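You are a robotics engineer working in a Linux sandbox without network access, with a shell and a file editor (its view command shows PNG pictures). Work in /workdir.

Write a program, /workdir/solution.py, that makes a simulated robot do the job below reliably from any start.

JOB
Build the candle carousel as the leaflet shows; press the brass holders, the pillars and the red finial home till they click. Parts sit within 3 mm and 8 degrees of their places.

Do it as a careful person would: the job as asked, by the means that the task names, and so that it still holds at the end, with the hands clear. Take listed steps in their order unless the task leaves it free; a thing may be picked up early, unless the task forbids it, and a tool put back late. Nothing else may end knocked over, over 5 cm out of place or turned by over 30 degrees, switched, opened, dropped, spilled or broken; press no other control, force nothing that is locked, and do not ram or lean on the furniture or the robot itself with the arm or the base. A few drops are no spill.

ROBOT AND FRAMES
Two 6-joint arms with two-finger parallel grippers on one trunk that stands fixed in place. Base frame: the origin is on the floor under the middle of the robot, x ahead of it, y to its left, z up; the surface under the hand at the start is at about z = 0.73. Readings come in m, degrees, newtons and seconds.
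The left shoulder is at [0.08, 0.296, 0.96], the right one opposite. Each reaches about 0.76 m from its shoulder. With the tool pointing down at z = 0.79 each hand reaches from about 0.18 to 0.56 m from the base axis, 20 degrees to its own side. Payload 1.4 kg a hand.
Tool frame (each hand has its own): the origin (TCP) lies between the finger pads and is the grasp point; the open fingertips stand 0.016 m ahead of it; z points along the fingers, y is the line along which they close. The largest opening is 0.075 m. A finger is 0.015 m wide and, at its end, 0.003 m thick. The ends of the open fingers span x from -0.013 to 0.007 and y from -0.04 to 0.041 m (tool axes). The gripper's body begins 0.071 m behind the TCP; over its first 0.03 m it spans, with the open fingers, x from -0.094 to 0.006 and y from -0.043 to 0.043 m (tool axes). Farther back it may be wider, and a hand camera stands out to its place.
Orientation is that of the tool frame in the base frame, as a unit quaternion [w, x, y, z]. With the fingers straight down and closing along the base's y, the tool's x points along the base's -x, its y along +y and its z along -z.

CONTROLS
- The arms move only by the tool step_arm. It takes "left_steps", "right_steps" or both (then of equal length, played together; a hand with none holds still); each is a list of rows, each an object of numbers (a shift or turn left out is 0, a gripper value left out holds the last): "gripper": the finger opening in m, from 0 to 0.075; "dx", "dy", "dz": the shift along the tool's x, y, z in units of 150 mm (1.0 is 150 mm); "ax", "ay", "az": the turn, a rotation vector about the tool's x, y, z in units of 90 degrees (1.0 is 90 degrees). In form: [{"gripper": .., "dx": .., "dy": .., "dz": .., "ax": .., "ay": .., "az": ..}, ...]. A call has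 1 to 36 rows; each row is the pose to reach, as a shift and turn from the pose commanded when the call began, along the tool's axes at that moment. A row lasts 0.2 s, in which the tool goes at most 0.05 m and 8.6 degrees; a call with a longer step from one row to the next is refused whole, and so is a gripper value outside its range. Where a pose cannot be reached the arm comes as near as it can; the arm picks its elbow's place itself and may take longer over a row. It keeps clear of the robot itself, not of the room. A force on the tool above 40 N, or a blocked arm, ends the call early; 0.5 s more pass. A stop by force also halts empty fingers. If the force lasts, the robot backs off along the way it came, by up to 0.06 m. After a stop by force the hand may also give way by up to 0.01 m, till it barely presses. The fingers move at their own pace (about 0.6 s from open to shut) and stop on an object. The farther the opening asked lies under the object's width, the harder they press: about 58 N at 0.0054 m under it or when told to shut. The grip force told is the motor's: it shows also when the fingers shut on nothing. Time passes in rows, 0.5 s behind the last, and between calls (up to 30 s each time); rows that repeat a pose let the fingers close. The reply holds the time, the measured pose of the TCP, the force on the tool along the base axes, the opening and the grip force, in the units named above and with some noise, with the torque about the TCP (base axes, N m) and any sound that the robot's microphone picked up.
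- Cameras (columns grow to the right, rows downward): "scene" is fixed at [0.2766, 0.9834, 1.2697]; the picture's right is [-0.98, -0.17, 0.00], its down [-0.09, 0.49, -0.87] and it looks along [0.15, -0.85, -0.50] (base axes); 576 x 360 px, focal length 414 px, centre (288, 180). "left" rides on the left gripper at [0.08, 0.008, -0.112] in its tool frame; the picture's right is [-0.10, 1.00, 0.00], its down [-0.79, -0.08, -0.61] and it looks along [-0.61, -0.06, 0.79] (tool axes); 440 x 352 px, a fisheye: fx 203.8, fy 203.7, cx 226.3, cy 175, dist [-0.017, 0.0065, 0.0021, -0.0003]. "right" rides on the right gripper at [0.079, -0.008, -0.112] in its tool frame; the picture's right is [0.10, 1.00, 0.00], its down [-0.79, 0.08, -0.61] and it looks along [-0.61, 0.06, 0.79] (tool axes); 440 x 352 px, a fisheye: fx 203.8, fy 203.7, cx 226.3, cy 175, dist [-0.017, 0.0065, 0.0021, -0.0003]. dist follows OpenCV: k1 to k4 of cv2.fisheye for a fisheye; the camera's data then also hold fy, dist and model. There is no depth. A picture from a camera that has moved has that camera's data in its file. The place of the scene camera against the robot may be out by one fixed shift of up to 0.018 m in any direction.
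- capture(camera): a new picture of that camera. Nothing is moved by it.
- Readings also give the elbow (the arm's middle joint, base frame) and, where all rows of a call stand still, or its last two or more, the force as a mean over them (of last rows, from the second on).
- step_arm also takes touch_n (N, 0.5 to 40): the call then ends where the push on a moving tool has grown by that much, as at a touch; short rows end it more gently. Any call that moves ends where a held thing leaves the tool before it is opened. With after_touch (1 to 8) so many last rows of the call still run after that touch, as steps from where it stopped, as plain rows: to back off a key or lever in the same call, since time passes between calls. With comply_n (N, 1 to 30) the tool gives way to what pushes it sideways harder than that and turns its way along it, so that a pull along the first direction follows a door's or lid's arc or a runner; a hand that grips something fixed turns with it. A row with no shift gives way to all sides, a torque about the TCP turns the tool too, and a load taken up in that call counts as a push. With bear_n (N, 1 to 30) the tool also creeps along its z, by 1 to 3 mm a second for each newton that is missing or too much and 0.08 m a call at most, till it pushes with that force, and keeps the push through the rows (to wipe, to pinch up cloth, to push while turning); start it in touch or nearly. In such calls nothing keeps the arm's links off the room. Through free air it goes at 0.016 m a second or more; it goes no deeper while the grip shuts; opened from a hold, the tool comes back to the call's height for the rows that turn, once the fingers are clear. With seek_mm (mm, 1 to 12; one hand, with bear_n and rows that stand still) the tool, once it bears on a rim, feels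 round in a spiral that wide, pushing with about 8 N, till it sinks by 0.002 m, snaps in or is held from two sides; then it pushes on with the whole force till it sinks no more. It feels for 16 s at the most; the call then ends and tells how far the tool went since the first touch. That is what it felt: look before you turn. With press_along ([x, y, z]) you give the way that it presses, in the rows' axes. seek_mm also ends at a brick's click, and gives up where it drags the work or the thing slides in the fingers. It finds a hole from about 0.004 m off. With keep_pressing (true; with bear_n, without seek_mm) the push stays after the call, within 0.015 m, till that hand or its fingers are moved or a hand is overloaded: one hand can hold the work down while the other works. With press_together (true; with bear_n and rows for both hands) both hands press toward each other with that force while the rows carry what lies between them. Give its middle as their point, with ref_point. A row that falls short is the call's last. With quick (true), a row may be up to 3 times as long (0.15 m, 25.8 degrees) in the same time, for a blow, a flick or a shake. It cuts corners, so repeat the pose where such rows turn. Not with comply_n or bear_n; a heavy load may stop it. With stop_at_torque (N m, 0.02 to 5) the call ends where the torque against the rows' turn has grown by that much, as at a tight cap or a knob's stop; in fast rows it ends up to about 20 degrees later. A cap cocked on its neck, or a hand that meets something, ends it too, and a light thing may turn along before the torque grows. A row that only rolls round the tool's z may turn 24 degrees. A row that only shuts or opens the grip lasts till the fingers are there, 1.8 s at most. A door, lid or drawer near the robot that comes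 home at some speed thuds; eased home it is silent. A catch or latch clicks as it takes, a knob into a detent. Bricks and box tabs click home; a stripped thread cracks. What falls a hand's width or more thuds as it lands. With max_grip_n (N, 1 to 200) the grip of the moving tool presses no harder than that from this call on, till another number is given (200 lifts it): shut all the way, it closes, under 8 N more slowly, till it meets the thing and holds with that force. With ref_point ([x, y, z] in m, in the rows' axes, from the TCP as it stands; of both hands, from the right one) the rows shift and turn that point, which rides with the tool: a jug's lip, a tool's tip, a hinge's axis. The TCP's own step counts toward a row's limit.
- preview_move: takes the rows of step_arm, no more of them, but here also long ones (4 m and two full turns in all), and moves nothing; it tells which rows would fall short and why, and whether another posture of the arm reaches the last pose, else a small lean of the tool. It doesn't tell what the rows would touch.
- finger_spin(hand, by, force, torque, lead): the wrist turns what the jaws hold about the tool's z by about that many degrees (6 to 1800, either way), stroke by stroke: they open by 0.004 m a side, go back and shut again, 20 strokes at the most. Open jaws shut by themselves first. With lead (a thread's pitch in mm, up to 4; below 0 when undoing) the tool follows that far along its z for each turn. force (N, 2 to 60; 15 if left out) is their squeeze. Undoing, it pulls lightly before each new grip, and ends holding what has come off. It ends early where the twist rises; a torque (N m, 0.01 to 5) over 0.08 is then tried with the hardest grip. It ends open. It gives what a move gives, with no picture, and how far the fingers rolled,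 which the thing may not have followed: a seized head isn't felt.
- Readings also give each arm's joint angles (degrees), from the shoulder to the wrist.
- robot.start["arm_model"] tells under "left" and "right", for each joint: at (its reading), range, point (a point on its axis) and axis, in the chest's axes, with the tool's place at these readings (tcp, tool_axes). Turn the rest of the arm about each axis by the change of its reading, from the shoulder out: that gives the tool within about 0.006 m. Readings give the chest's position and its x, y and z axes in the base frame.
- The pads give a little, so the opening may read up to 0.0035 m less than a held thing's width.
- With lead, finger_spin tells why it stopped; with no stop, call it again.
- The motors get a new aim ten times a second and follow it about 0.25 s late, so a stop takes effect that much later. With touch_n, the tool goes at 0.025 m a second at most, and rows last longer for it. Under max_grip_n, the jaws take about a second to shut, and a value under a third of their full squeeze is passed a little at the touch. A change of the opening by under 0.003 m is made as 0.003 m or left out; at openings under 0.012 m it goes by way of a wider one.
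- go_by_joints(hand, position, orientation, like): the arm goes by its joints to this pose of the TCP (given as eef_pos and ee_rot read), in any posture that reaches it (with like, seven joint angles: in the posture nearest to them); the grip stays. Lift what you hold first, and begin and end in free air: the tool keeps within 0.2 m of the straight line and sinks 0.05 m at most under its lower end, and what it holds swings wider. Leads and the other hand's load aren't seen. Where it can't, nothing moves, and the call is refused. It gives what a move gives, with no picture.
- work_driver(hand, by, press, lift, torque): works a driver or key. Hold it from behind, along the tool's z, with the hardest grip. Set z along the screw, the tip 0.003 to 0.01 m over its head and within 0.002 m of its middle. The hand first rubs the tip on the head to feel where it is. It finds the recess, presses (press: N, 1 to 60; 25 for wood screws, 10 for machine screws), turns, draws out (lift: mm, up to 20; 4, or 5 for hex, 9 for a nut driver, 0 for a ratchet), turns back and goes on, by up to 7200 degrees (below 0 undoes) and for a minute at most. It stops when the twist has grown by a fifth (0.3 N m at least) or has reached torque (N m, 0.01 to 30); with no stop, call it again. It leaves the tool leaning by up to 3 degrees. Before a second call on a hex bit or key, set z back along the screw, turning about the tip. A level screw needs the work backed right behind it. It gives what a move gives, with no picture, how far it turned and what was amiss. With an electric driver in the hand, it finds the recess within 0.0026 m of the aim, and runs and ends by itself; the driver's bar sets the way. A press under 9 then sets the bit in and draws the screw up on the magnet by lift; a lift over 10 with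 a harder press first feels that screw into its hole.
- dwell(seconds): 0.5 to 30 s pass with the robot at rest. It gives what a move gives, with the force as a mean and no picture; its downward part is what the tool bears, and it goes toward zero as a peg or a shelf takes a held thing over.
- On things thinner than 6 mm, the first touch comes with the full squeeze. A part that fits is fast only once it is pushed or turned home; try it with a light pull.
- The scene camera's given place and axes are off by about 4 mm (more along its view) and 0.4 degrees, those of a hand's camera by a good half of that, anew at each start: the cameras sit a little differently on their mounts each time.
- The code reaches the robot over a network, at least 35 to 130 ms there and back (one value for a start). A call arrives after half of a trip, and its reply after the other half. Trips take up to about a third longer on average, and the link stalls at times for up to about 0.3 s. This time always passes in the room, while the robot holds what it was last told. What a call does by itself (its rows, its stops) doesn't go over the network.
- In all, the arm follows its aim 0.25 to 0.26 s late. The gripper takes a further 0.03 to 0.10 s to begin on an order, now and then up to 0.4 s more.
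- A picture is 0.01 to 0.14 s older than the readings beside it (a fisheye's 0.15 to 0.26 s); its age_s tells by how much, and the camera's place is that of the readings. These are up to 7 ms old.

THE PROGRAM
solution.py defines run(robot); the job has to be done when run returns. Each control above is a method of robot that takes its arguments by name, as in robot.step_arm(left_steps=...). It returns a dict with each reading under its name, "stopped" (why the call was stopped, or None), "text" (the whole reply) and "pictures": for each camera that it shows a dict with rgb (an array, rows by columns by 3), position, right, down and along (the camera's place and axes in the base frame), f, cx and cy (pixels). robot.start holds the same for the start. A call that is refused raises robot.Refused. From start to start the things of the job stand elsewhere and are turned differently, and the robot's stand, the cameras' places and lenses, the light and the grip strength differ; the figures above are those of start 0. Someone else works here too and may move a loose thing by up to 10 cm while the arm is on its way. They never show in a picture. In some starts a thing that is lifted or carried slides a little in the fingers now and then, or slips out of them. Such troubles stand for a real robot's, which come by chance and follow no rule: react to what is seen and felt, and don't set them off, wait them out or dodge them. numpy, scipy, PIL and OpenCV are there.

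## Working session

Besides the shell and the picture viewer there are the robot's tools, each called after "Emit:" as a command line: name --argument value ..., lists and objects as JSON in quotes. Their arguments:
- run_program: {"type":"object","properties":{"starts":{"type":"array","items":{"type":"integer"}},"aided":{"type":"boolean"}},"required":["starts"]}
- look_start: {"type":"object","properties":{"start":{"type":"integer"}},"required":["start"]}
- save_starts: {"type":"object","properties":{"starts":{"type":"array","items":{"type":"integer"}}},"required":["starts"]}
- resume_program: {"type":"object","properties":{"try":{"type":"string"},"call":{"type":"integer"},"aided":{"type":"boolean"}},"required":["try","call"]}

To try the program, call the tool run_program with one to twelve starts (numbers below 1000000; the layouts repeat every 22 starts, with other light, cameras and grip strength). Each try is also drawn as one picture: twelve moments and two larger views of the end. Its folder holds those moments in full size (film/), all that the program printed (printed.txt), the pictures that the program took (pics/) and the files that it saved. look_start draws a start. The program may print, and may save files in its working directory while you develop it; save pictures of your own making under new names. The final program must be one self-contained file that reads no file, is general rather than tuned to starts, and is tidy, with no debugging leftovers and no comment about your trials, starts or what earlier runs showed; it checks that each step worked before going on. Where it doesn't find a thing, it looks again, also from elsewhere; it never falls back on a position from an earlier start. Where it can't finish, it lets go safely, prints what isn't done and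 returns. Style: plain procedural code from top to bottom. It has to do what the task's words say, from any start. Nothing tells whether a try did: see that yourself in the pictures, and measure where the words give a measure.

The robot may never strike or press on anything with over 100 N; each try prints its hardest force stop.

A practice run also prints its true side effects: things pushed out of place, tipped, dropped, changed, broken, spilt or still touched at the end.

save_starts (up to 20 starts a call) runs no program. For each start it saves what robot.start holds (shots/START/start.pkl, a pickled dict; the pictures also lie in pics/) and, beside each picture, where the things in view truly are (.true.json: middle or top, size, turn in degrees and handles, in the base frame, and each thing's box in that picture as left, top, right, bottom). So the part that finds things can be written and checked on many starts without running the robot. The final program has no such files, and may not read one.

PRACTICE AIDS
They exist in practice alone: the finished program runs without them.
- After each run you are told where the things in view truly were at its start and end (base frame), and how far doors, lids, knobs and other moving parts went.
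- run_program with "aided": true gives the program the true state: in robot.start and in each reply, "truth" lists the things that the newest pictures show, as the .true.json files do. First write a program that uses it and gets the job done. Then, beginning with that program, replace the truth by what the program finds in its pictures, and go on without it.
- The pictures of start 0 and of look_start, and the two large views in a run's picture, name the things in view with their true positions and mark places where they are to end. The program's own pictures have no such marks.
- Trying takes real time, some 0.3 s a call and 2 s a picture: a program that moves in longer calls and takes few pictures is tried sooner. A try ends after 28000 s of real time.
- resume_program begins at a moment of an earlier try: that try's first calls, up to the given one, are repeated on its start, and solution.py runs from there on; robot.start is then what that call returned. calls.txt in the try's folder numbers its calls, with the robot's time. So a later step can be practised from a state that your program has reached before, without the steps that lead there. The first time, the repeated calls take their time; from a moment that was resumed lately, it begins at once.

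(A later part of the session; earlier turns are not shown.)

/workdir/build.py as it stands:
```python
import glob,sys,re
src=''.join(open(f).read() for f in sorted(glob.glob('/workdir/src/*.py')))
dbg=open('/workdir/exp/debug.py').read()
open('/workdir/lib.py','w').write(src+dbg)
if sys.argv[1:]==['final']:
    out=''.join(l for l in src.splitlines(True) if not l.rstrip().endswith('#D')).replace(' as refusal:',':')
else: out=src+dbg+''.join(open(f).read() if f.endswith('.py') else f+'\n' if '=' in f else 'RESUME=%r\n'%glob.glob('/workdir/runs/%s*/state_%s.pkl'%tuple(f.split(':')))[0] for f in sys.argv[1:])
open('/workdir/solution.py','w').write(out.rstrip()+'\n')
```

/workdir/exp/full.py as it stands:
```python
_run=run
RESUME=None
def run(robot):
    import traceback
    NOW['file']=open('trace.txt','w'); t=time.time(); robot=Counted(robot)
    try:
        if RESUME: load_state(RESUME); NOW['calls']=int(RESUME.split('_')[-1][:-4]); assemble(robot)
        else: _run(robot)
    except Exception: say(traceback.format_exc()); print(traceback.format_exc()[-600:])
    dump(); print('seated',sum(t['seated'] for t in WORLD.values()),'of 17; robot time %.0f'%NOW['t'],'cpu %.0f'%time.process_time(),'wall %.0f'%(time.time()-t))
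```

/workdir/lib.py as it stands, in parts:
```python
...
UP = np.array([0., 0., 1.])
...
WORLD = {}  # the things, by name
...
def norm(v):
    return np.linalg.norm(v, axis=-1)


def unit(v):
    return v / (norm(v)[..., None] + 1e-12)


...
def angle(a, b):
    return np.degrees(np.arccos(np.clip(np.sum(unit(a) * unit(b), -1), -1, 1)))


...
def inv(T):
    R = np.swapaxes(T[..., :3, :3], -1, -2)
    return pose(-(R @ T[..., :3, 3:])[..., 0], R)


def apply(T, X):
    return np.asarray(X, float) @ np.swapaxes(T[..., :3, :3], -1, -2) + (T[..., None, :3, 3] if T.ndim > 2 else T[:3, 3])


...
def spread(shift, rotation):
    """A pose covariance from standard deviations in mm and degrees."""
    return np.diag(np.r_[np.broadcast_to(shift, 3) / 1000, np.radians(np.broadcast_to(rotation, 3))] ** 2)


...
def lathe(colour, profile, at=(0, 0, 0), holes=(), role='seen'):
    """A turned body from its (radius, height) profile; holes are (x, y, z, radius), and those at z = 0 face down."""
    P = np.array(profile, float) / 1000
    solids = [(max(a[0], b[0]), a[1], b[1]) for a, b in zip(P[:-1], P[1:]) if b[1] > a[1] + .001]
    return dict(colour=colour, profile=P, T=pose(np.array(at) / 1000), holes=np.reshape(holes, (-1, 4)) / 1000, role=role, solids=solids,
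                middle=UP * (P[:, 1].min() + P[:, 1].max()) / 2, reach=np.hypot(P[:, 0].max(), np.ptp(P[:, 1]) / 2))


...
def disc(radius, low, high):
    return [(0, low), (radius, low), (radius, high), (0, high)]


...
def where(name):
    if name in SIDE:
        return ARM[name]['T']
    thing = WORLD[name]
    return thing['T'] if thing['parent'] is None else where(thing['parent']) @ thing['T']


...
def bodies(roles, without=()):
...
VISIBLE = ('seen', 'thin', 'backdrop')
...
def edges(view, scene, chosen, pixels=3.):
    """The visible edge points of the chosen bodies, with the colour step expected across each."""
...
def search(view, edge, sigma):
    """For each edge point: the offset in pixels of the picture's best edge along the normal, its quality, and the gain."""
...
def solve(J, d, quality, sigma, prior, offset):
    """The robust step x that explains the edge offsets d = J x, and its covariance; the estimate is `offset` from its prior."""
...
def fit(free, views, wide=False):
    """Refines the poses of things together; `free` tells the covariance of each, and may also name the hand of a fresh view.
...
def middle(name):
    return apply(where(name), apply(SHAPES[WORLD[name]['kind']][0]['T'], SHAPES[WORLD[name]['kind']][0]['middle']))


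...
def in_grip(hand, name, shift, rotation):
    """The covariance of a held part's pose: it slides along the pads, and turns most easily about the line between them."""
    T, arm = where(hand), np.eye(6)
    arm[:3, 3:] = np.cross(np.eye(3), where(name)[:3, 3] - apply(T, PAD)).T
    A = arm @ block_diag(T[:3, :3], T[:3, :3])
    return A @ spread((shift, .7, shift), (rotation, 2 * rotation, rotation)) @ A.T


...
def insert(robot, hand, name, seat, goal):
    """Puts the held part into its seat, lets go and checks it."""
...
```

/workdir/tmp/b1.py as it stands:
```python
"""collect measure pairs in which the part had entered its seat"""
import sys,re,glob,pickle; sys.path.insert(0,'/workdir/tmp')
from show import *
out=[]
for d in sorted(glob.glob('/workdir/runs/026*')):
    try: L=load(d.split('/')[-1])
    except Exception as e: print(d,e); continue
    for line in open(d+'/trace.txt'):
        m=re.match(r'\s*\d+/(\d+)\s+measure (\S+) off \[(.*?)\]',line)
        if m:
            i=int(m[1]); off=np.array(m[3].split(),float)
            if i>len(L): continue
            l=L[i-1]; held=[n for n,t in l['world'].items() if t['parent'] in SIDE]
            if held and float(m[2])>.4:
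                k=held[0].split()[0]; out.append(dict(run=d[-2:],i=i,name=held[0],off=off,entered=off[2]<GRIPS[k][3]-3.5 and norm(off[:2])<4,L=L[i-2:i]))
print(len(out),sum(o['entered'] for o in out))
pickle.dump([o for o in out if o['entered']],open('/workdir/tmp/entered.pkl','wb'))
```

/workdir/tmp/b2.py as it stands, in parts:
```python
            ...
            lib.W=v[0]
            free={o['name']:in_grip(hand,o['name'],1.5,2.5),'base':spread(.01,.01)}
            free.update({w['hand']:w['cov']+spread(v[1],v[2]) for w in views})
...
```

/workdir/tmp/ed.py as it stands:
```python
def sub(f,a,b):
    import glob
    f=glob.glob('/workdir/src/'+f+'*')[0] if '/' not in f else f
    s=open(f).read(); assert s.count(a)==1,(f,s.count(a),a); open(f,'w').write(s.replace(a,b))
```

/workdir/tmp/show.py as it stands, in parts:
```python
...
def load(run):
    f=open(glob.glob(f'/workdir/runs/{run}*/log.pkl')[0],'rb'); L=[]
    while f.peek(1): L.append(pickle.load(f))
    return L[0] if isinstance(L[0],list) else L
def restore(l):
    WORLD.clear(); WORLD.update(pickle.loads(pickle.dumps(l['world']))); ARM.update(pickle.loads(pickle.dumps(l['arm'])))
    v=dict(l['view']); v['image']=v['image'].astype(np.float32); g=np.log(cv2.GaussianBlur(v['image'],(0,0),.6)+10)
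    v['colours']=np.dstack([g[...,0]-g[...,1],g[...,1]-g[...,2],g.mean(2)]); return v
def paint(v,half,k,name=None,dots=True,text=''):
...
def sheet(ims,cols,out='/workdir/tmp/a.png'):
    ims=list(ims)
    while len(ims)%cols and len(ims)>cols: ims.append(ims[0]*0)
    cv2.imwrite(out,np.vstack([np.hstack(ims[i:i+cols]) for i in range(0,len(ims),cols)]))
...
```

View /workdir/tmp/a.png

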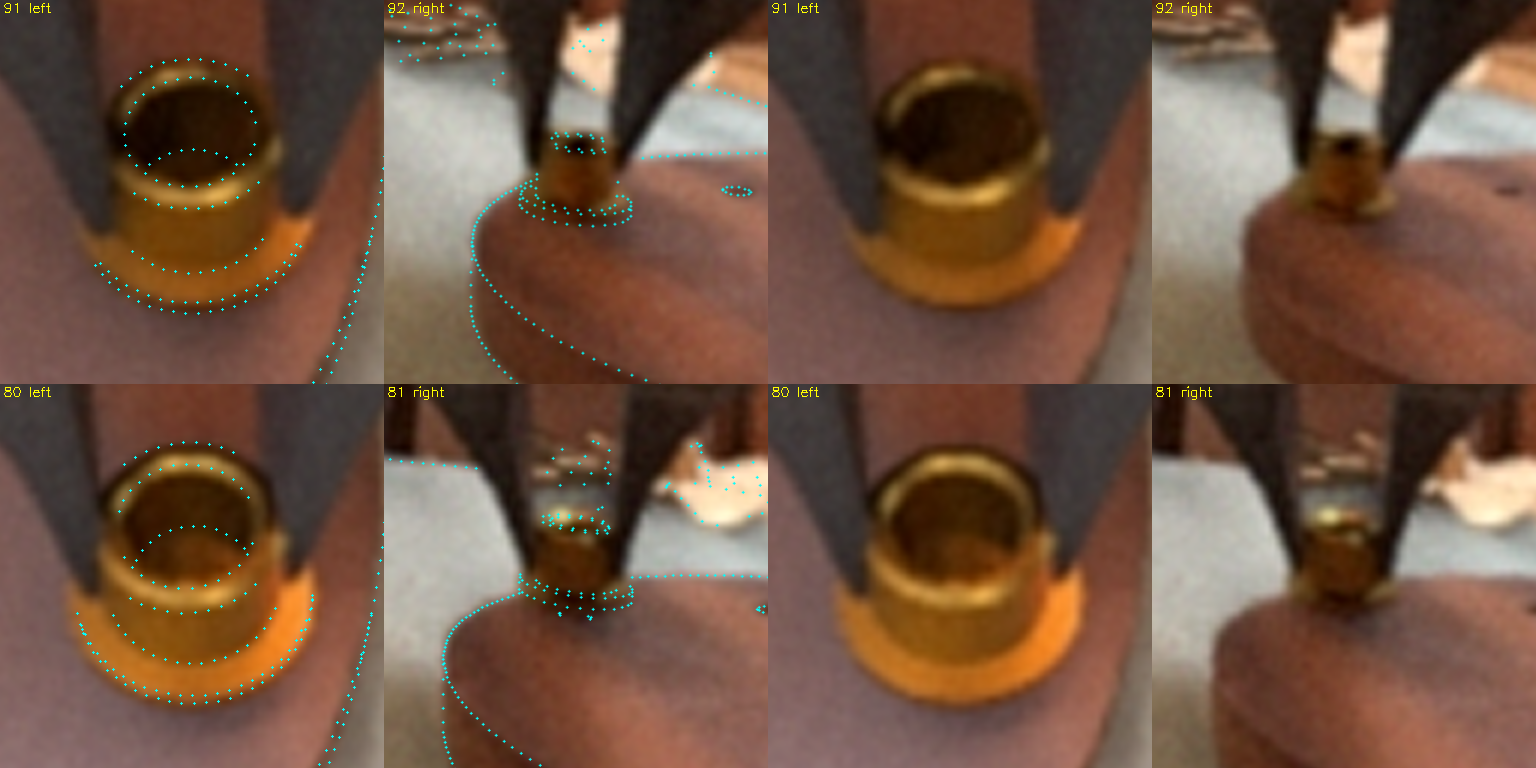

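```bash
cd /workdir; sed -i "s/'base':spread(.01,.01)/'base':spread((1,1,.01),(.01,.01,1.5))/; s/off\[2\]<GRIPS\[k\]\[3\]-3.5/off[2]<GRIPS[k][3]-2.3/" tmp/b2.py tmp/b1.py; python tmp/b1.py; python tmp/b2.py | head -30
```

```text
/workdir/runs/026_start22 list index out of range
258 87
none     | holder n9 rms 1.85 max 3.4 | pillar n15 rms 1.20 max 2.0 | candle n10 rms 1.09 max 1.9
all      | holder n9 rms 2.11 max 3.5 | pillar n15 rms 0.70 max 1.3 | candle n10 rms 0.73 max 1.1
all3     | holder n9 rms 1.99 max 3.4 | pillar n15 rms 0.73 max 1.4 | candle n10 rms 1.01 max 1.7
holes    | holder n9 rms 1.97 max 3.4 | pillar n15 rms 0.70 max 1.4 | candle n10 rms 0.73 max 1.1
near80   | holder n9 rms 2.04 max 3.4 | pillar n15 rms 0.74 max 1.4 | candle n10 rms 0.83 max 1.7
near80h  | holder n9 rms 2.02 max 3.4 | pillar n15 rms 0.73 max 1.4 | candle n10 rms 0.83 max 1.7
near50h  | holder n9 rms 2.07 max 3.4 | pillar n15 rms 0.77 max 1.4 | candle n10 rms 0.74 max 1.2
23 19 holder 1 [-0.5  0.7 16.9] [-1.2  0.6 16.9] [-1.2  0.7 16.9]
23 30 holder 0 [-0.7  0.1 17.5] [-0.7 -0.6 17.5] [-0.5 -0.5 17.5]
24 13 pillar 1 [ 1.1 -0.6 10.3] [ 0.5 -0.4 10.6] [ 0.6 -0.3 10.5]
24 24 pillar 0 [ 1.9 -0.5  9.7] [ 0.6  0.4 10.2] [ 0.8  0.5 10.1]
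26 50 holder 1 [ 1.3  2.2 17.7] [ 0.8  2.7 17.8] [ 0.6  2.5 17.8]
26 102 holder 0 [-1.   1.1 16.7] [-0.5  0.6 16.5] [-0.5  0.5 16.5]
28 17 holder 1 [-0.3  0.3 18. ] [-0.8  0.2 18. ] [-0.9  0.3 17.9]
28 56 holder 2 [ 0.2 -0.3 18. ] [ 0.5 -0.3 18.2] [ 0.4 -0.2 18.5]
28 82 holder 3 [-1.  -2.  17.2] [-1.9 -2.9 16.1] [-1.8 -2.9 16.4]
28 91 holder 3 [-2.7 -2.1 18.1] [-2.  -2.7 15.2] [-1.4 -2.6 14.6]
28 93 holder 3 [ 0.7 -1.9 13.1] [-0.6 -2.2 13.1] [-0.7 -2.2 13.2]
28 116 pillar 0 [1.9 0.4 9.8] [1.3 0.1 9.7] [1.4 0.1 9.7]
28 127 pillar 1 [-0.   0.4 11.2] [-0.4  0.1 11.1] [-0.4  0.1 11. ]
28 192 candle 0 [ 0.1  0.1 26. ] [-0.1 -0.1 26. ] [-0.3  0.  26. ]
28 194 candle 0 [ 0.3 -0.2 24.5] [ 0.1 -0.2 24.4] [-0.3 -0.6 24.5]
28 209 candle 1 [ 1.1 -1.5 25.3] [-0.6 -0.9 25.2] [-0.9 -1.4 24.8]
28 211 candle 1 [ 1.  -1.4 24.6] [-0.6 -0.9 24.5] [-0.7 -1.2 24.3]
28 222 candle 2 [ 0.6 -0.2 25.9] [ 0.   0.7 25.8] [ 0.   0.7 25.7]
28 224 candle 2 [ 0.5 -0.4 25.7] [-0.   0.3 25.6] [-0.1  0.1 25.5]
28 226 candle 2 [ 0.7 -0.1 25.5] [ 0.2  0.6 25.5] [ 0.1  0.4 25.4]
28 228 candle 2 [ 0.8 -0.1 25.7] [ 0.1  0.8 25.5] [-0.   0.5 25.5]
28 239 candle 3 [-0.4 -1.1 25.3] [ 0.1 -0.8 25.1] [-0.  -0.7 24.6]
28 241 candle 3 [ 0.1 -1.4 24.6] [ 0.1 -0.7 24.5] [-0.  -0.6 23.9]
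```

```bash
cd /workdir; python tmp/show.py 026_start28 1 0 3.4 91 92
```

```text
(no output)
```

View /workdir/tmp/a.png

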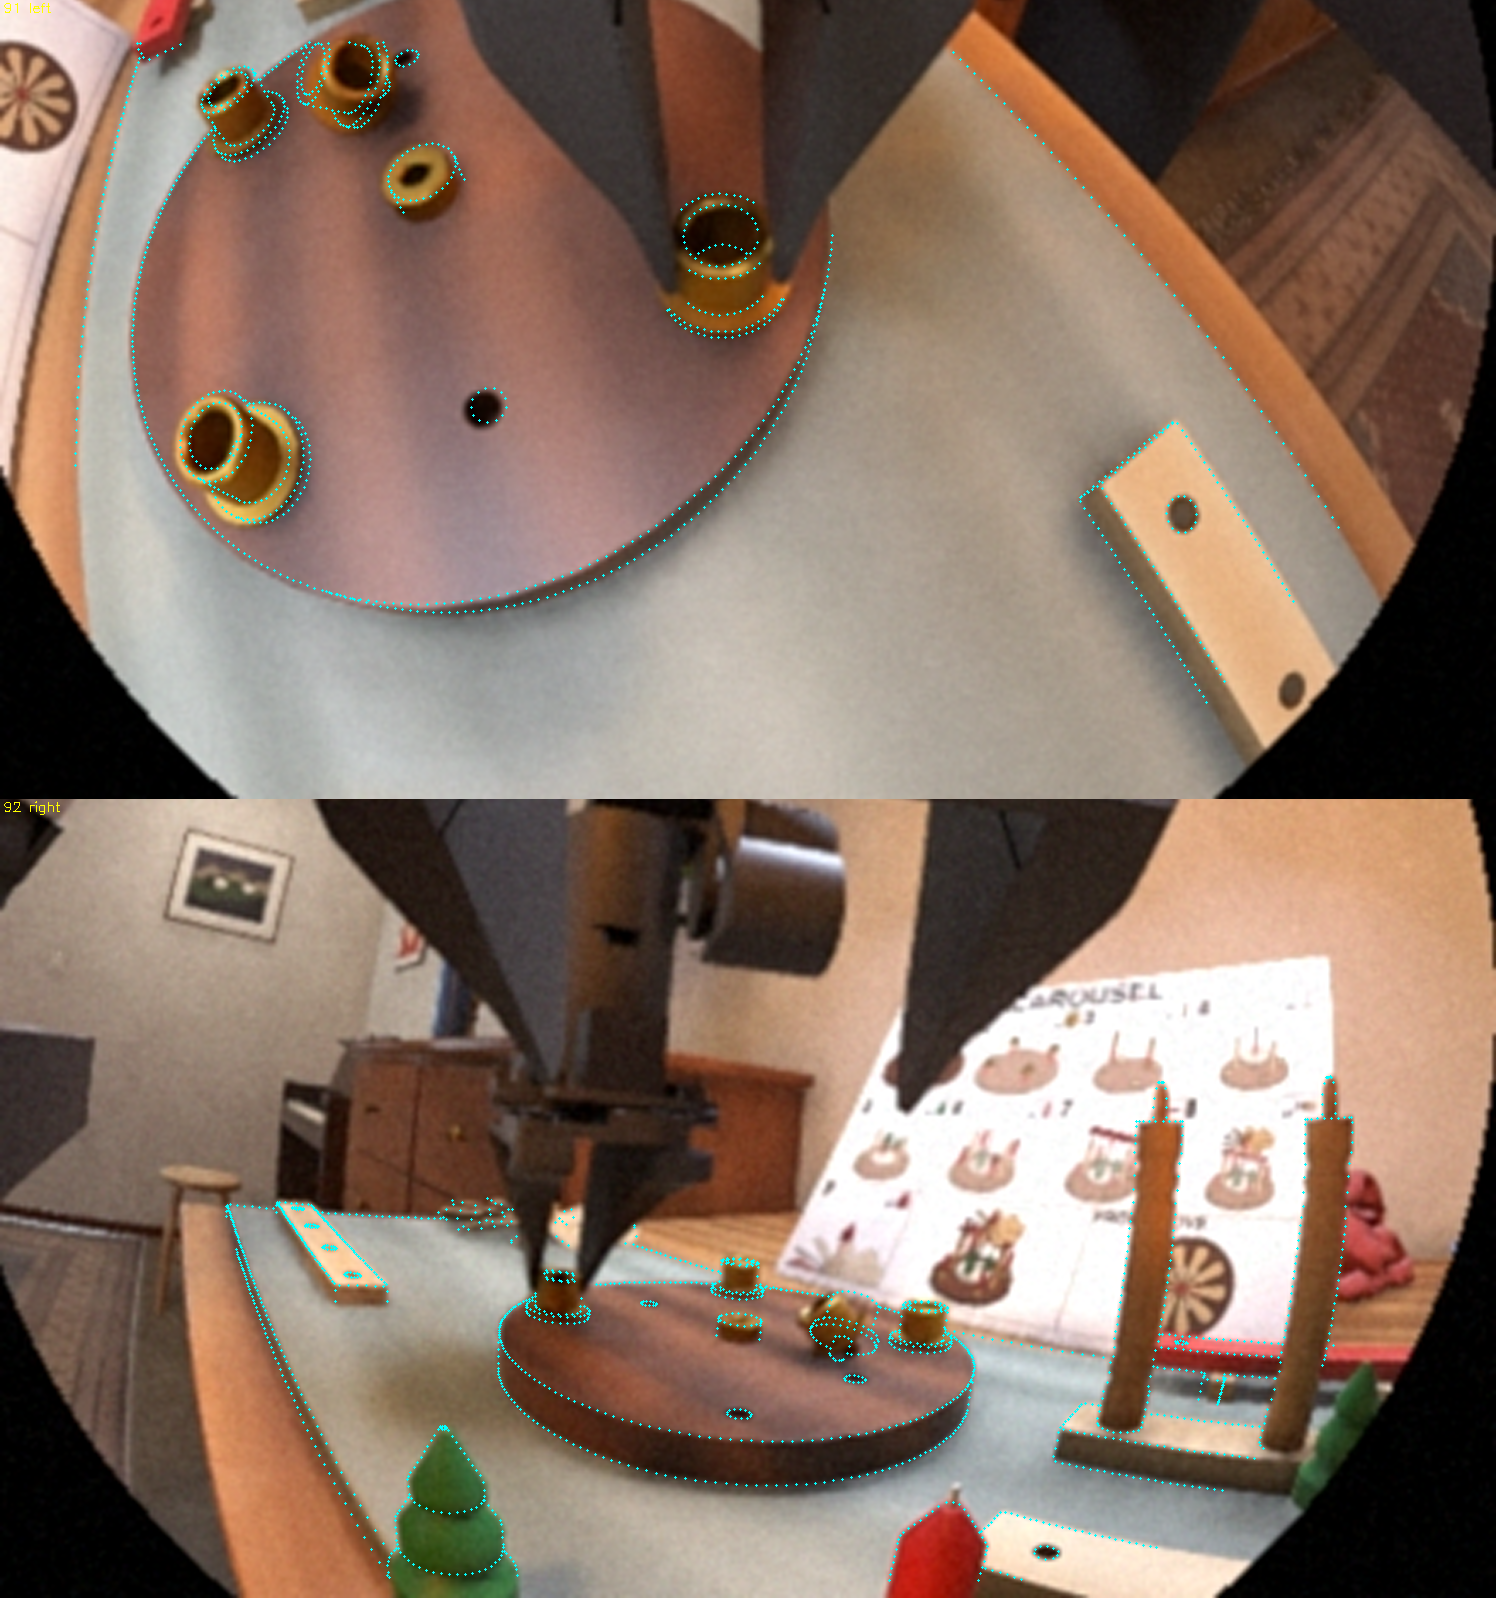

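```bash
cd /workdir; cat >> tmp/b2.py <<'E'
if len(sys.argv)>1:
    o=[o for o in data if (o['run'],o['i'])==(sys.argv[1],int(sys.argv[2]))][0]
    views=[restore(l) for l in o['L']]; lib.W=lambda e,s,f:1
    free={o['name']:in_grip(WORLD[o['name']]['parent'],o['name'],1.5,2.5),'base':spread((1,1,.01),(.01,.01,1.5))}
    free.update({w['hand']:w['cov']+spread(1.5,.3) for w in views})
    for _ in range(1): lib.fit2(free,views); print(apply(inv(where('base')),where(o['name'])[:3,3])*1000)
    sheet([paint(v,0,3.4)[100:700] for v in views],1)
E
python tmp/b2.py 28 93 | tail -1
```

```text
[-61.63  58.83  13.1 ]
```

View /workdir/tmp/a.png

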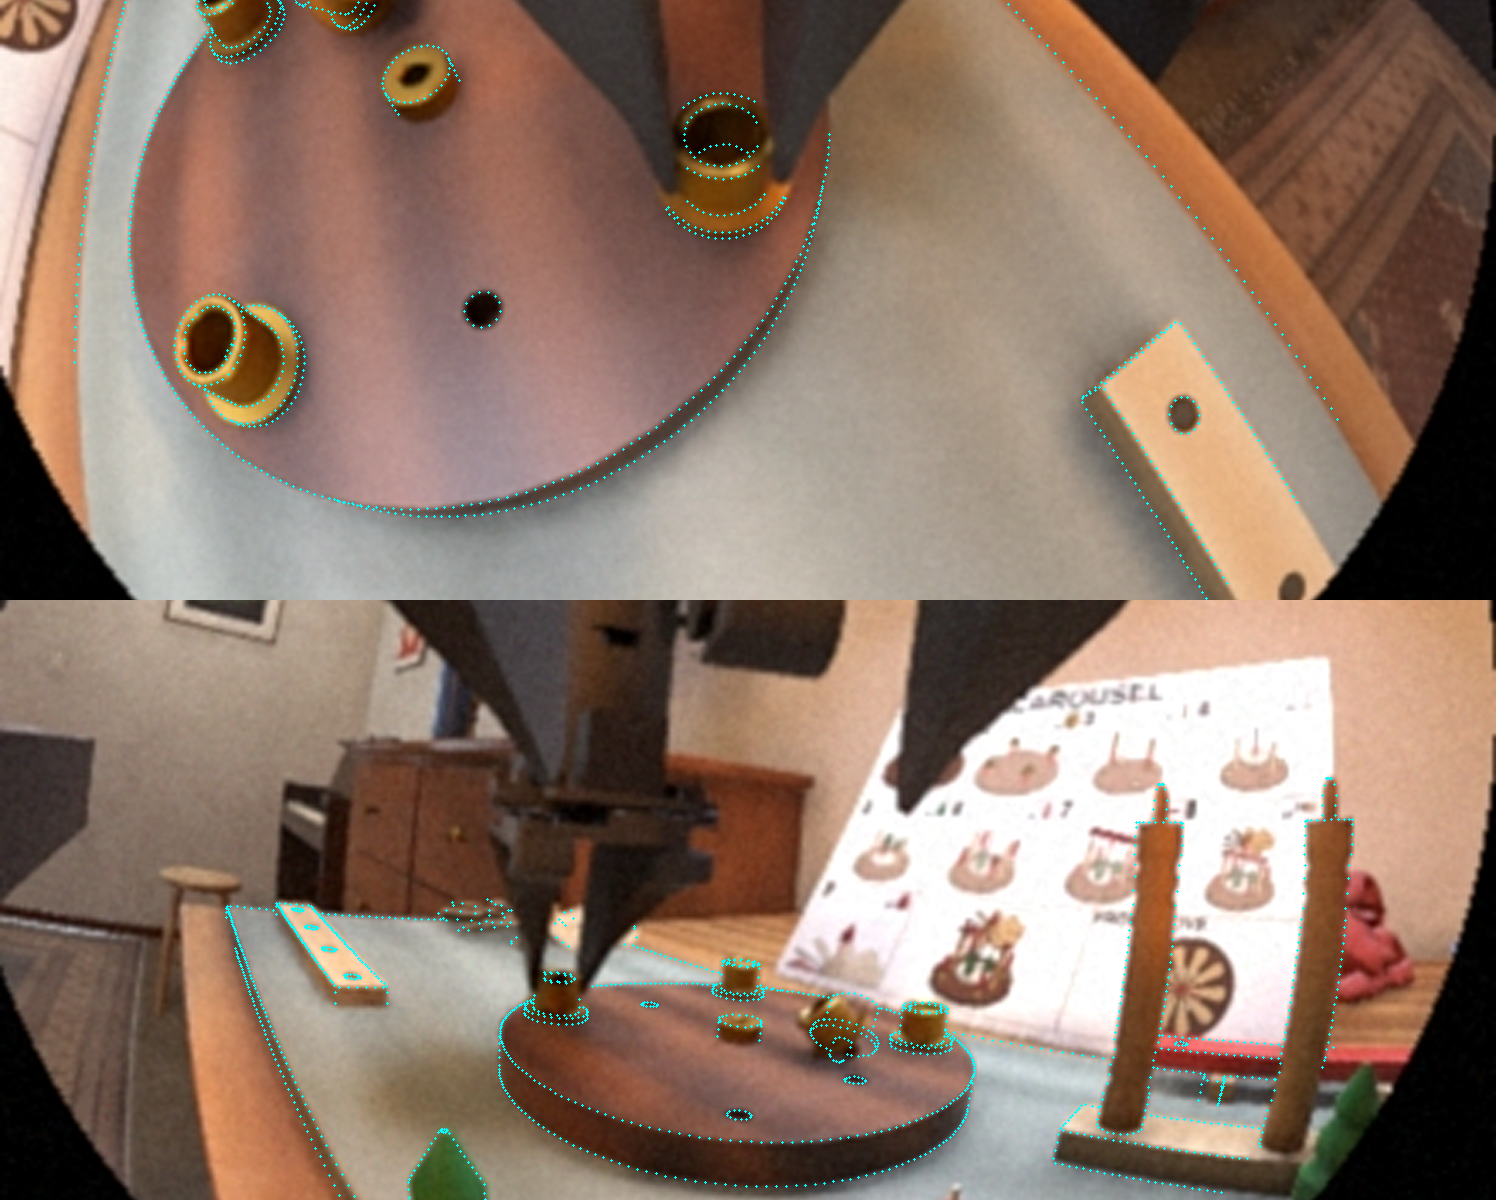

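```bash
cd /workdir; cat > tmp/b3.py <<'E'
import sys,pickle; sys.path.insert(0,'/workdir/tmp')
from show import *
data=pickle.load(open('/workdir/tmp/entered.pkl','rb')); res=pickle.load(open('/workdir/tmp/res.pkl','rb'))
use=[o for o in data if o['name'].split()[0] in ('holder','pillar','candle')]
for i,o in enumerate(use):
    views=[restore(l) for l in o['L']]; p=where(o['name'])[:3,3]; s=[p-v['T'][:3,3] for v in views]
    h=[unit(x*[1,1,0]) for x in s]; e=np.r_[res['all'][i][:2],0]
    print(o['run'],o['i'],o['name'],'az diff %.0f'%angle(h[0],h[1]),'elev %.0f %.0f'%(angle(s[0],h[0]),angle(s[1],h[1])),'dist %.0f'%(norm(s[1])*1000),'err along %.1f across %.1f'%(e@h[0],e@np.cross(UP,h[0])),'| obs along %.1f across %.1f'%(e@h[1],e@np.cross(UP,h[1])))
E
python tmp/b3.py
```

```text
23 19 holder 1 az diff 107 elev 41 30 dist 289 err along -1.2 across -0.6 | obs along -0.2 across 1.3
23 30 holder 0 az diff 78 elev 23 21 dist 333 err along -0.8 across -0.4 | obs along -0.6 across 0.7
24 13 pillar 1 az diff 112 elev 33 19 dist 283 err along 0.1 across -0.7 | obs along 0.6 across 0.3
24 24 pillar 0 az diff 77 elev 51 15 dist 320 err along 0.8 across -0.0 | obs along 0.2 across 0.7
26 50 holder 1 az diff 34 elev 75 18 dist 278 err along 2.7 across 0.4 | obs along 2.0 across 1.9
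26 102 holder 0 az diff 96 elev 65 15 dist 306 err along 0.6 across -0.5 | obs along -0.6 across -0.5
28 17 holder 1 az diff 72 elev 49 12 dist 283 err along -0.5 across -0.7 | obs along -0.8 across 0.3
28 56 holder 2 az diff 102 elev 33 24 dist 290 err along 0.2 across -0.5 | obs along 0.4 across 0.3
28 82 holder 3 az diff 179 elev 67 16 dist 329 err along 3.4 across -0.7 | obs along -3.4 across 0.8
28 91 holder 3 az diff 173 elev 60 18 dist 336 err along 3.3 across -0.7 | obs along -3.3 across 0.2
28 93 holder 3 az diff 173 elev 60 19 dist 339 err along 2.2 across 0.4 | obs along -2.2 across -0.6
28 116 pillar 0 az diff 67 elev 40 26 dist 324 err along 1.3 across -0.3 | obs along 0.2 across -1.3
28 127 pillar 1 az diff 79 elev 51 15 dist 273 err along -0.2 across 0.3 | obs along -0.4 across -0.1
28 192 candle 0 az diff 114 elev 51 14 dist 317 err along -0.1 across -0.2 | obs along -0.1 across 0.1
28 194 candle 0 az diff 114 elev 51 15 dist 317 err along 0.2 across -0.2 | obs along -0.2 across -0.1
28 209 candle 1 az diff 102 elev 35 24 dist 324 err along -1.0 across 0.5 | obs along -0.3 across -1.1
28 211 candle 1 az diff 102 elev 35 24 dist 324 err along -0.9 across 0.5 | obs along -0.3 across -1.0
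28 222 candle 2 az diff 137 elev 43 20 dist 268 err along 0.6 across 0.2 | obs along -0.6 across 0.3
28 224 candle 2 az diff 137 elev 43 20 dist 268 err along 0.3 across 0.1 | obs along -0.3 across 0.1
28 226 candle 2 az diff 137 elev 43 20 dist 268 err along 0.7 across -0.0 | obs along -0.5 across 0.5
28 228 candle 2 az diff 137 elev 43 20 dist 268 err along 0.8 across 0.2 | obs along -0.7 across 0.4
28 239 candle 3 az diff 137 elev 63 21 dist 298 err along -0.5 across 0.6 | obs along 0.8 across -0.1
28 241 candle 3 az diff 137 elev 63 21 dist 299 err along -0.5 across 0.6 | obs along 0.7 across -0.1
29 13 pillar 0 az diff 99 elev 45 19 dist 269 err along -0.4 across -0.2 | obs along 0.2 across -0.4
29 24 pillar 1 az diff 97 elev 61 17 dist 305 err along 0.8 across -0.3 | obs along 0.2 across 0.9
30 13 pillar 0 az diff 101 elev 27 30 dist 307 err along 0.3 across -0.3 | obs along 0.3 across 0.4
30 24 pillar 1 az diff 81 elev 40 12 dist 281 err along 1.1 across 0.1 | obs along 0.0 across 1.1
31 13 pillar 0 az diff 92 elev 52 17 dist 292 err along 0.7 across -0.4 | obs along -0.5 across -0.7
31 24 pillar 1 az diff 126 elev 46 21 dist 285 err along 0.2 across -0.1 | obs along -0.2 across -0.1
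32 13 pillar 1 az diff 114 elev 40 18 dist 263 err along -0.5 across 0.1 | obs along 0.1 across -0.5
35 13 pillar 0 az diff 108 elev 33 22 dist 303 err along 0.7 across -0.1 | obs along -0.3 across -0.7
35 24 pillar 1 az diff 74 elev 45 13 dist 299 err along -0.3 across -0.3 | obs along 0.2 across -0.4
41 13 pillar 0 az diff 95 elev 27 19 dist 272 err along -0.2 across -0.1 | obs along 0.2 across -0.2
41 24 pillar 1 az diff 97 elev 39 23 dist 318 err along -0.2 across -0.1 | obs along 0.1 across -0.2
```

```bash
cd /workdir; cat > tmp/b4.py <<'E'
"""residuals of seated parts' edges by profile vertex"""
import sys,pickle,collections; sys.path.insert(0,'/workdir/tmp')
from show import *
import lib
kind=sys.argv[1]; acc=collections.defaultdict(list); n=0
for run in sys.argv[2:]:
    L=load(run)
    for i,l in enumerate(L):
        v=restore(l); names=[k for k,t in WORLD.items() if t['kind']==kind and t['seated'] and norm(middle(k)-v['T'][:3,3])<.2]
        if not names: continue
        fit({'base':spread(.01,.01),v['hand']:spread(2,.4)},[v]); n+=1
        scene=bodies(VISIBLE); ch=[j for j,b in enumerate(scene) if b['names'][0] in names]
        e=edges(v,scene,ch,2)
        if not len(e['X']): continue
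        d,q,g=search(v,e,1.5)
        for X,b,dd,qq,gg,k in zip(e['X'],e['body'],d,q,g,e['kind']):
            T=scene[b]['T']; x=apply(inv(T),X); r=np.hypot(*x[:2]); P=scene[b]['profile']; j=norm(P-[r,x[2]]).argmin(); on=norm(P[j]-[r,x[2]])<1e-5
            gl=gg@T[:3,:3]; 
            if qq>.3: acc[(tuple((P[j]*1000).round(1)) if on else ('side',round(r*1000,1)),int(k))].append((gl[:2]@x[:2]/r/1000,gl[2]/1000,dd,qq))
print(n,'views')
for k,a in sorted(acc.items(),key=str):
    a=np.array(a)
    if len(a)<40: continue
    w=a[:,3]; x=np.zeros(2)
    for _ in range(5):
        w=a[:,3]/(1+((a[:,2]-a[:,:2]@x)/.7)**2); x=np.linalg.solve(a[:,:2].T@(w[:,None]*a[:,:2])+np.eye(2),a[:,:2].T@(w*a[:,2]))
    print(k,len(a),'dr,dz',x,'sd px %.2f'%np.std(a[:,2]-a[:,:2]@x))
E
python tmp/b4.py holder 026_start28 026_start26 026_start23 024_start6 024_start2 024_start7 2>&1 | sed 's/np.float64//g'
```

```text
209 views
(('side', (10.7)), 0) 3628 dr,dz [ 0.2 -0. ] sd px 0.75
(('side', (14.8)), 0) 448 dr,dz [ 0.07 -0.  ] sd px 0.75
(((10.7), (12.2)), 1) 3850 dr,dz [-0.09  1.15] sd px 1.00
(((10.7), (28.0)), 0) 3730 dr,dz [ 0.15 -0.11] sd px 1.10
(((10.7), (28.0)), 1) 3748 dr,dz [-0.21 -0.18] sd px 1.03
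(((14.8), (12.2)), 0) 2735 dr,dz [0.3  0.59] sd px 0.98
(((14.8), (12.2)), 1) 5283 dr,dz [0.15 0.51] sd px 0.70
(((14.8), (9.2)), 0) 4545 dr,dz [0.14 1.17] sd px 0.90
(((7.8), (12.2)), 1) 660 dr,dz [-0.14  0.83] sd px 1.30
(((7.8), (28.0)), 0) 2696 dr,dz [0.12 0.57] sd px 0.83
(((7.8), (28.0)), 1) 2717 dr,dz [ 0.41 -0.44] sd px 0.86
```

```bash
cd /workdir; cat > tmp/e.py <<'E'
import sys; sys.path.insert(0,'/workdir/tmp')
from ed import sub
sub('20',"[(0, 0), (2.3, 0), (3.7, 1.7), (3.7, 9.2), (14.8, 9.2), (14.8, 12.2), (10.7, 12.2), (10.7, 28), (7.8, 28), (7.8, 12.2), (0, 12.2)]","[(0, 0), (2.6, 0), (3.8, 1.7), (3.8, 10.6), (15, 10.6), (15, 13), (10.8, 13), (10.8, 28), (8, 28), (8, 13), (0, 13)]")
sub('20',"lathe('brass', disc(9.8, 19, 29.7))","lathe('brass', disc(9.8, 20.1, 29.7), holes=[(0, 0, 29.7, 4.2)])")
sub('30',"if b['names'][0] in (free if sigma else [first])]","if set(b['names']) & set(free if sigma else [first])]")
E
python tmp/e.py; python build.py exp/full.py; for k in holder pillar candle; do python tmp/b4.py $k 026_start28 026_start26 026_start23 024_start6 024_start2 024_start7 2>&1 | sed 's/np.float64//g'; done; sed -i "s/and t\['seated'\] and/and (t['seated'] or kind=='base') and/" tmp/b4.py;  python tmp/b4.py base 026_start28 026_start26 026_start23 024_start6  2>&1 | sed 's/np.float64//g'; sed -i 's/f=src\[src.index(.def fit(.):\].replace("if b.*first\])").replace/f=src[src.index("def fit("):].replace/' tmp/b2.py; python tmp/b2.py | head -18
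```

```text
209 views
(('side', (10.8)), 0) 3447 dr,dz [ 0.09 -0.  ] sd px 0.60
(('side', (15.0)), 0) 379 dr,dz [-0.06 -0.  ] sd px 0.42
(((10.8), (13.0)), 1) 3884 dr,dz [-0.05  0.63] sd px 0.67
(((10.8), (28.0)), 0) 3739 dr,dz [ 0.06 -0.09] sd px 0.99
(((10.8), (28.0)), 1) 3792 dr,dz [-0.15 -0.24] sd px 1.01
(((15.0), (10.6)), 0) 4723 dr,dz [-0.1  -0.25] sd px 0.93
(((15.0), (13.0)), 0) 2786 dr,dz [-0.01  0.39] sd px 0.67
(((15.0), (13.0)), 1) 5330 dr,dz [ 0.   -0.11] sd px 0.50
(((8.0), (13.0)), 1) 756 dr,dz [-0.29  0.37] sd px 1.19
(((8.0), (28.0)), 0) 2807 dr,dz [0.01 0.55] sd px 0.80
(((8.0), (28.0)), 1) 2799 dr,dz [ 0.14 -0.49] sd px 0.81
97 views
(('side', (1.4)), 0) 76 dr,dz [0.46 0.17] sd px 0.86
(('side', (2.1)), 0) 81 dr,dz [0.48 0.18] sd px 0.89
(('side', (2.5)), 0) 797 dr,dz [0.47 0.  ] sd px 0.60
(('side', (7.7)), 0) 75 dr,dz [0.02 0.28] sd px 1.24
(('side', (7.8)), 0) 550 dr,dz [-0.09  0.08] sd px 0.92
(('side', (7.9)), 0) 223 dr,dz [-0.12 -0.05] sd px 1.05
(('side', (8.0)), 0) 320 dr,dz [-0.17  0.57] sd px 0.94
(('side', (8.1)), 0) 65 dr,dz [-0.04  0.04] sd px 1.09
(('side', (8.3)), 0) 663 dr,dz [-0.17  0.45] sd px 0.82
(('side', (8.4)), 0) 72 dr,dz [0.02 0.14] sd px 1.13
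(('side', (8.5)), 0) 7013 dr,dz [-0.09  0.16] sd px 0.49
(('side', (8.6)), 0) 239 dr,dz [-0.29  0.08] sd px 0.80
(('side', (8.7)), 0) 234 dr,dz [-0.4  0.3] sd px 0.79
(('side', (8.8)), 0) 420 dr,dz [-0.24  0.29] sd px 0.79
(('side', (9.0)), 0) 3039 dr,dz [-0.09  0.  ] sd px 0.56
(((1.0), (140.0)), 0) 225 dr,dz [ 0.6  -0.39] sd px 1.14
(((1.0), (140.0)), 1) 320 dr,dz [ 0.38 -0.01] sd px 0.76
(((2.5), (126.0)), 1) 332 dr,dz [0.49 0.18] sd px 0.55
(((2.5), (136.0)), 0) 72 dr,dz [0.46 0.58] sd px 0.79
(((8.5), (44.0)), 0) 407 dr,dz [0.1  0.13] sd px 1.15
(((8.5), (94.0)), 0) 135 dr,dz [-0.06  0.24] sd px 0.44
(((9.0), (104.0)), 0) 469 dr,dz [-0.16  0.06] sd px 0.90
(((9.0), (11.0)), 0) 1645 dr,dz [-0.14  0.29] sd px 0.50
(((9.0), (113.0)), 0) 296 dr,dz [-0.13  0.59] sd px 1.23
(((9.0), (126.0)), 0) 1029 dr,dz [-0.01  0.02] sd px 0.74
(((9.0), (126.0)), 1) 1086 dr,dz [0.04 0.05] sd px 0.63
(((9.0), (25.0)), 0) 326 dr,dz [-0.11 -0.67] sd px 0.50
(((9.0), (34.0)), 0) 956 dr,dz [ 0.02 -0.75] sd px 1.02
25 views
(('side', (7.0)), 0) 839 dr,dz [-0.1 -0. ] sd px 0.61
(((7.0), (57.7)), 0) 102 dr,dz [-0.12  0.55] sd px 0.91
116 views
(('side', (107.6)), 0) 393 dr,dz [0.16 0.  ] sd px 0.65
(('side', (4.2)), 2) 1316 dr,dz [ 0.36 -0.23] sd px 0.67
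(('side', (61.8)), 2) 113 dr,dz [-0.35  0.21] sd px 0.27
(('side', (62.0)), 2) 71 dr,dz [-0.53  0.37] sd px 0.24
(('side', (62.4)), 2) 51 dr,dz [-0.5   0.25] sd px 0.31
(('side', (62.9)), 2) 69 dr,dz [-0.64  0.45] sd px 0.18
(('side', (63.6)), 2) 50 dr,dz [-0.55  0.04] sd px 0.32
(('side', (64.4)), 2) 66 dr,dz [-0.92  0.32] sd px 0.21
(('side', (65.3)), 2) 52 dr,dz [-0.81 -0.05] sd px 0.25
(('side', (66.1)), 2) 70 dr,dz [0.58 0.01] sd px 0.32
(('side', (67.0)), 2) 48 dr,dz [ 0.7  -0.15] sd px 0.14
(('side', (67.1)), 2) 47 dr,dz [ 0.39 -0.12] sd px 0.30
(('side', (67.8)), 2) 50 dr,dz [0.47 0.02] sd px 0.30
(('side', (68.6)), 2) 51 dr,dz [ 0.37 -0.21] sd px 0.14
(('side', (69.2)), 2) 70 dr,dz [ 0.28 -0.04] sd px 0.26
(('side', (69.7)), 2) 71 dr,dz [ 0.28 -0.14] sd px 0.15
(('side', (69.8)), 2) 48 dr,dz [ 0.18 -0.16] sd px 0.23
(('side', (70.0)), 2) 88 dr,dz [ 0.25 -0.18] sd px 0.21
(('side', (70.2)), 2) 121 dr,dz [ 0.2  -0.09] sd px 0.18
(('side', (82.1)), 2) 91 dr,dz [-0.27  0.17] sd px 0.27
(('side', (82.2)), 2) 44 dr,dz [-0.29  0.13] sd px 0.27
(('side', (86.1)), 2) 47 dr,dz [-0.09  0.2 ] sd px 0.28
(('side', (89.3)), 2) 61 dr,dz [0.05 0.11] sd px 0.44
(('side', (9.8)), 0) 789 dr,dz [0.24 0.  ] sd px 1.02
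(('side', (90.5)), 2) 41 dr,dz [-0.1   0.18] sd px 0.13
(((107.6), (2.6)), 0) 1285 dr,dz [-0.05 -0.29] sd px 0.49
(((107.6), (20.0)), 0) 21477 dr,dz [ 0.05 -0.05] sd px 0.27
(((107.6), (20.0)), 1) 1627 dr,dz [0.02 0.1 ] sd px 0.57
(((9.8), (20.1)), 0) 1107 dr,dz [0.09 0.66] sd px 0.39
(((9.8), (29.7)), 0) 1438 dr,dz [ 0.21 -0.41] sd px 0.69
(((9.8), (29.7)), 1) 1175 dr,dz [-0.66 -0.83] sd px 0.79
none     | holder n9 rms 1.85 max 3.4 | pillar n15 rms 1.20 max 2.0 | candle n10 rms 1.09 max 1.9
all      | holder n9 rms 1.90 max 3.0 | pillar n15 rms 0.69 max 1.4 | candle n10 rms 0.72 max 1.3
all3     | holder n9 rms 1.75 max 2.9 | pillar n15 rms 0.74 max 1.4 | candle n10 rms 0.87 max 1.2
holes    | holder n9 rms 1.75 max 2.9 | pillar n15 rms 0.68 max 1.4 | candle n10 rms 0.72 max 1.3
near80   | holder n9 rms 1.83 max 2.8 | pillar n15 rms 0.74 max 1.5 | candle n10 rms 0.78 max 1.5
near80h  | holder n9 rms 1.79 max 2.9 | pillar n15 rms 0.73 max 1.5 | candle n10 rms 0.78 max 1.5
near50h  | holder n9 rms 1.86 max 2.9 | pillar n15 rms 0.77 max 1.5 | candle n10 rms 0.76 max 1.3
23 19 holder 1 [-0.5  0.7 16.9] [-1.6  1.2 17. ] [-1.6  1.3 17. ]
23 30 holder 0 [-0.7  0.1 17.5] [-0.8 -0.5 17.5] [-0.7 -0.4 17.5]
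24 13 pillar 1 [ 1.1 -0.6 10.3] [ 0.6 -0.3 10.5] [ 0.7 -0.1 10.4]
24 24 pillar 0 [ 1.9 -0.5  9.7] [ 0.6  0.4 10.2] [ 0.8  0.5 10.1]
26 50 holder 1 [ 1.3  2.2 17.7] [ 0.9  2.5 17.1] [ 0.8  2.3 17.1]
26 102 holder 0 [-1.   1.1 16.7] [-0.6  1.  16.5] [-0.6  0.9 16.4]
28 17 holder 1 [-0.3  0.3 18. ] [-0.6 -0.3 17.6] [-0.8 -0.  17.5]
28 56 holder 2 [ 0.2 -0.3 18. ] [-0.1 -0.7 18. ] [ 0.1 -0.5 18. ]
28 82 holder 3 [-1.  -2.  17.2] [-1.6 -2.5 16. ] [-1.5 -2.4 16.2]
28 91 holder 3 [-2.7 -2.1 18.1] [-1.7 -1.6 14.8] [-1.3 -1.7 14.2]
28 93 holder 3 [ 0.7 -1.9 13.1] [-0.7 -1.9 12.4] [-0.5 -1.7 12.5]
```

```bash
cd /workdir; cat tmp/snaps.py; python tmp/snaps.py 026 2>&1 | cut -c1-200 | head -120
```

```text
import glob,re,sys
for f in sorted(sum([glob.glob(f'/workdir/runs/{r}*/trace.txt') for r in sys.argv[1:]],[])):
    cur=None; out=[]
    for l in open(f):
        l=re.sub(r' +',' ',l)
        m=re.search(r'held (holder|pillar|finial).*lean (\S+)',l)
        if m: cur=dict(k=m[1],lean=m[2],seq='',land=''); out.append(cur)
        elif 'held' in l: cur=None
        if cur is None: continue
        m=re.search(r'vigour (\S+) (\w)',l)
        if m: cur['land']+=m[2].upper()+m[1][-1]
        m=re.search(r'pushed (\d+) N.*F \[(.*)\]',l)
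        if m and int(m[1])>8: cur['seq']+=' %s:%s'%(m[1],','.join('%d'%float(x) for x in m[2].split()))
        if 'snap' in l: cur['seq']+=' *'
    for c in out:
        if c['land'] or c['seq']: print(f.split('/')[-2][:11],c['k'][:3],c['lean'],c['land'],c['seq'])
026_start23 hol 29/-0 L2L5P2  9:1,-1,13 15:0,0,18 * 21:0,0,26
026_start23 hol 53/0 L5  9:-4,3,12 15:-2,1,17 21:-4,2,26 27:1,-2,30
026_start24 pil 41/-0 L5  9:-1,0,13 * 15:0,0,20
026_start24 pil 22/-0 L8  9:-3,-2,11 15:0,0,18 * 21:-5,-3,23
026_start24 fin 63/-1 L2  9:-2,-2,11 15:-3,-3,18
026_start25 hol 28/-0 L5  9:-1,0,10 15:0,0,17 21:0,1,23 27:0,0,27
026_start26 hol -5/1 L2P8L5L2L2L5  9:0,-1,10 15:-1,-1,17 * 21:-2,0,22
026_start26 hol -18/-1 L8P2L5P2  9:-2,0,11 15:0,1,17 * 21:1,-1,24
026_start26 hol -6/-1 L8L8L2L5L2L2L8L2L2P5  9:-4,-3,12 * 15:-2,-4,18
026_start28 hol 11/1 L8  9:-1,1,10 15:-2,1,18 * 21:0,0,26
026_start28 hol 34/-2 L8L8L8L5L8 
026_start28 hol 29/-1 L2  9:-2,-1,12 * 15:-4,-2,18
026_start28 hol -4/2 L5L5L2L8P5  9:-2,1,13 15:-1,0,18 21:-2,0,26 27:-1,0,30 32:-1,1,34
026_start28 hol -1/1 L2  9:-3,1,14 * 15:-2,-1,19
026_start28 hol -9/1 L2  9:-1,1,11 15:-1,-1,18 * 21:-2,0,25
026_start28 pil 34/-0 L5  * 9:-2,0,13
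026_start28 pil 23/-0 L5  9:-1,-2,12 * 15:-3,-2,19
026_start28 fin 62/-1 L2  * 9:0,0,10
026_start29 pil 29/-0 L2  * 9:-2,-1,12
026_start29 pil 7/0 L8  * 9:-2,-2,13
026_start30 pil 50/-0 L8  * 9:3,1,9
026_start30 pil 35/0 L8  9:0,1,10 * 15:-1,0,21
026_start31 pil 21/-0 L5  9:-2,0,11 * 15:-2,1,20
026_start31 pil 28/0 L5  * 9:-3,1,14
026_start32 pil 35/-0 L2  9:-2,-2,11 15:-1,-1,20 * 21:-4,-3,25 27:-1,-1,32
026_start35 pil 41/-0 L2  9:-2,0,12 * 15:-4,2,21
026_start35 pil 28/0 L5  9:-4,-2,13 * 15:-3,-3,20
026_start41 pil 50/0 L2  * 9:-3,-3,13
026_start41 pil 35/0 L2  * 9:-4,-2,13
026_start41 fin 63/-0 L2  9:-1,-1,11 15:-4,-2,19 * 21:-1,0,0
```

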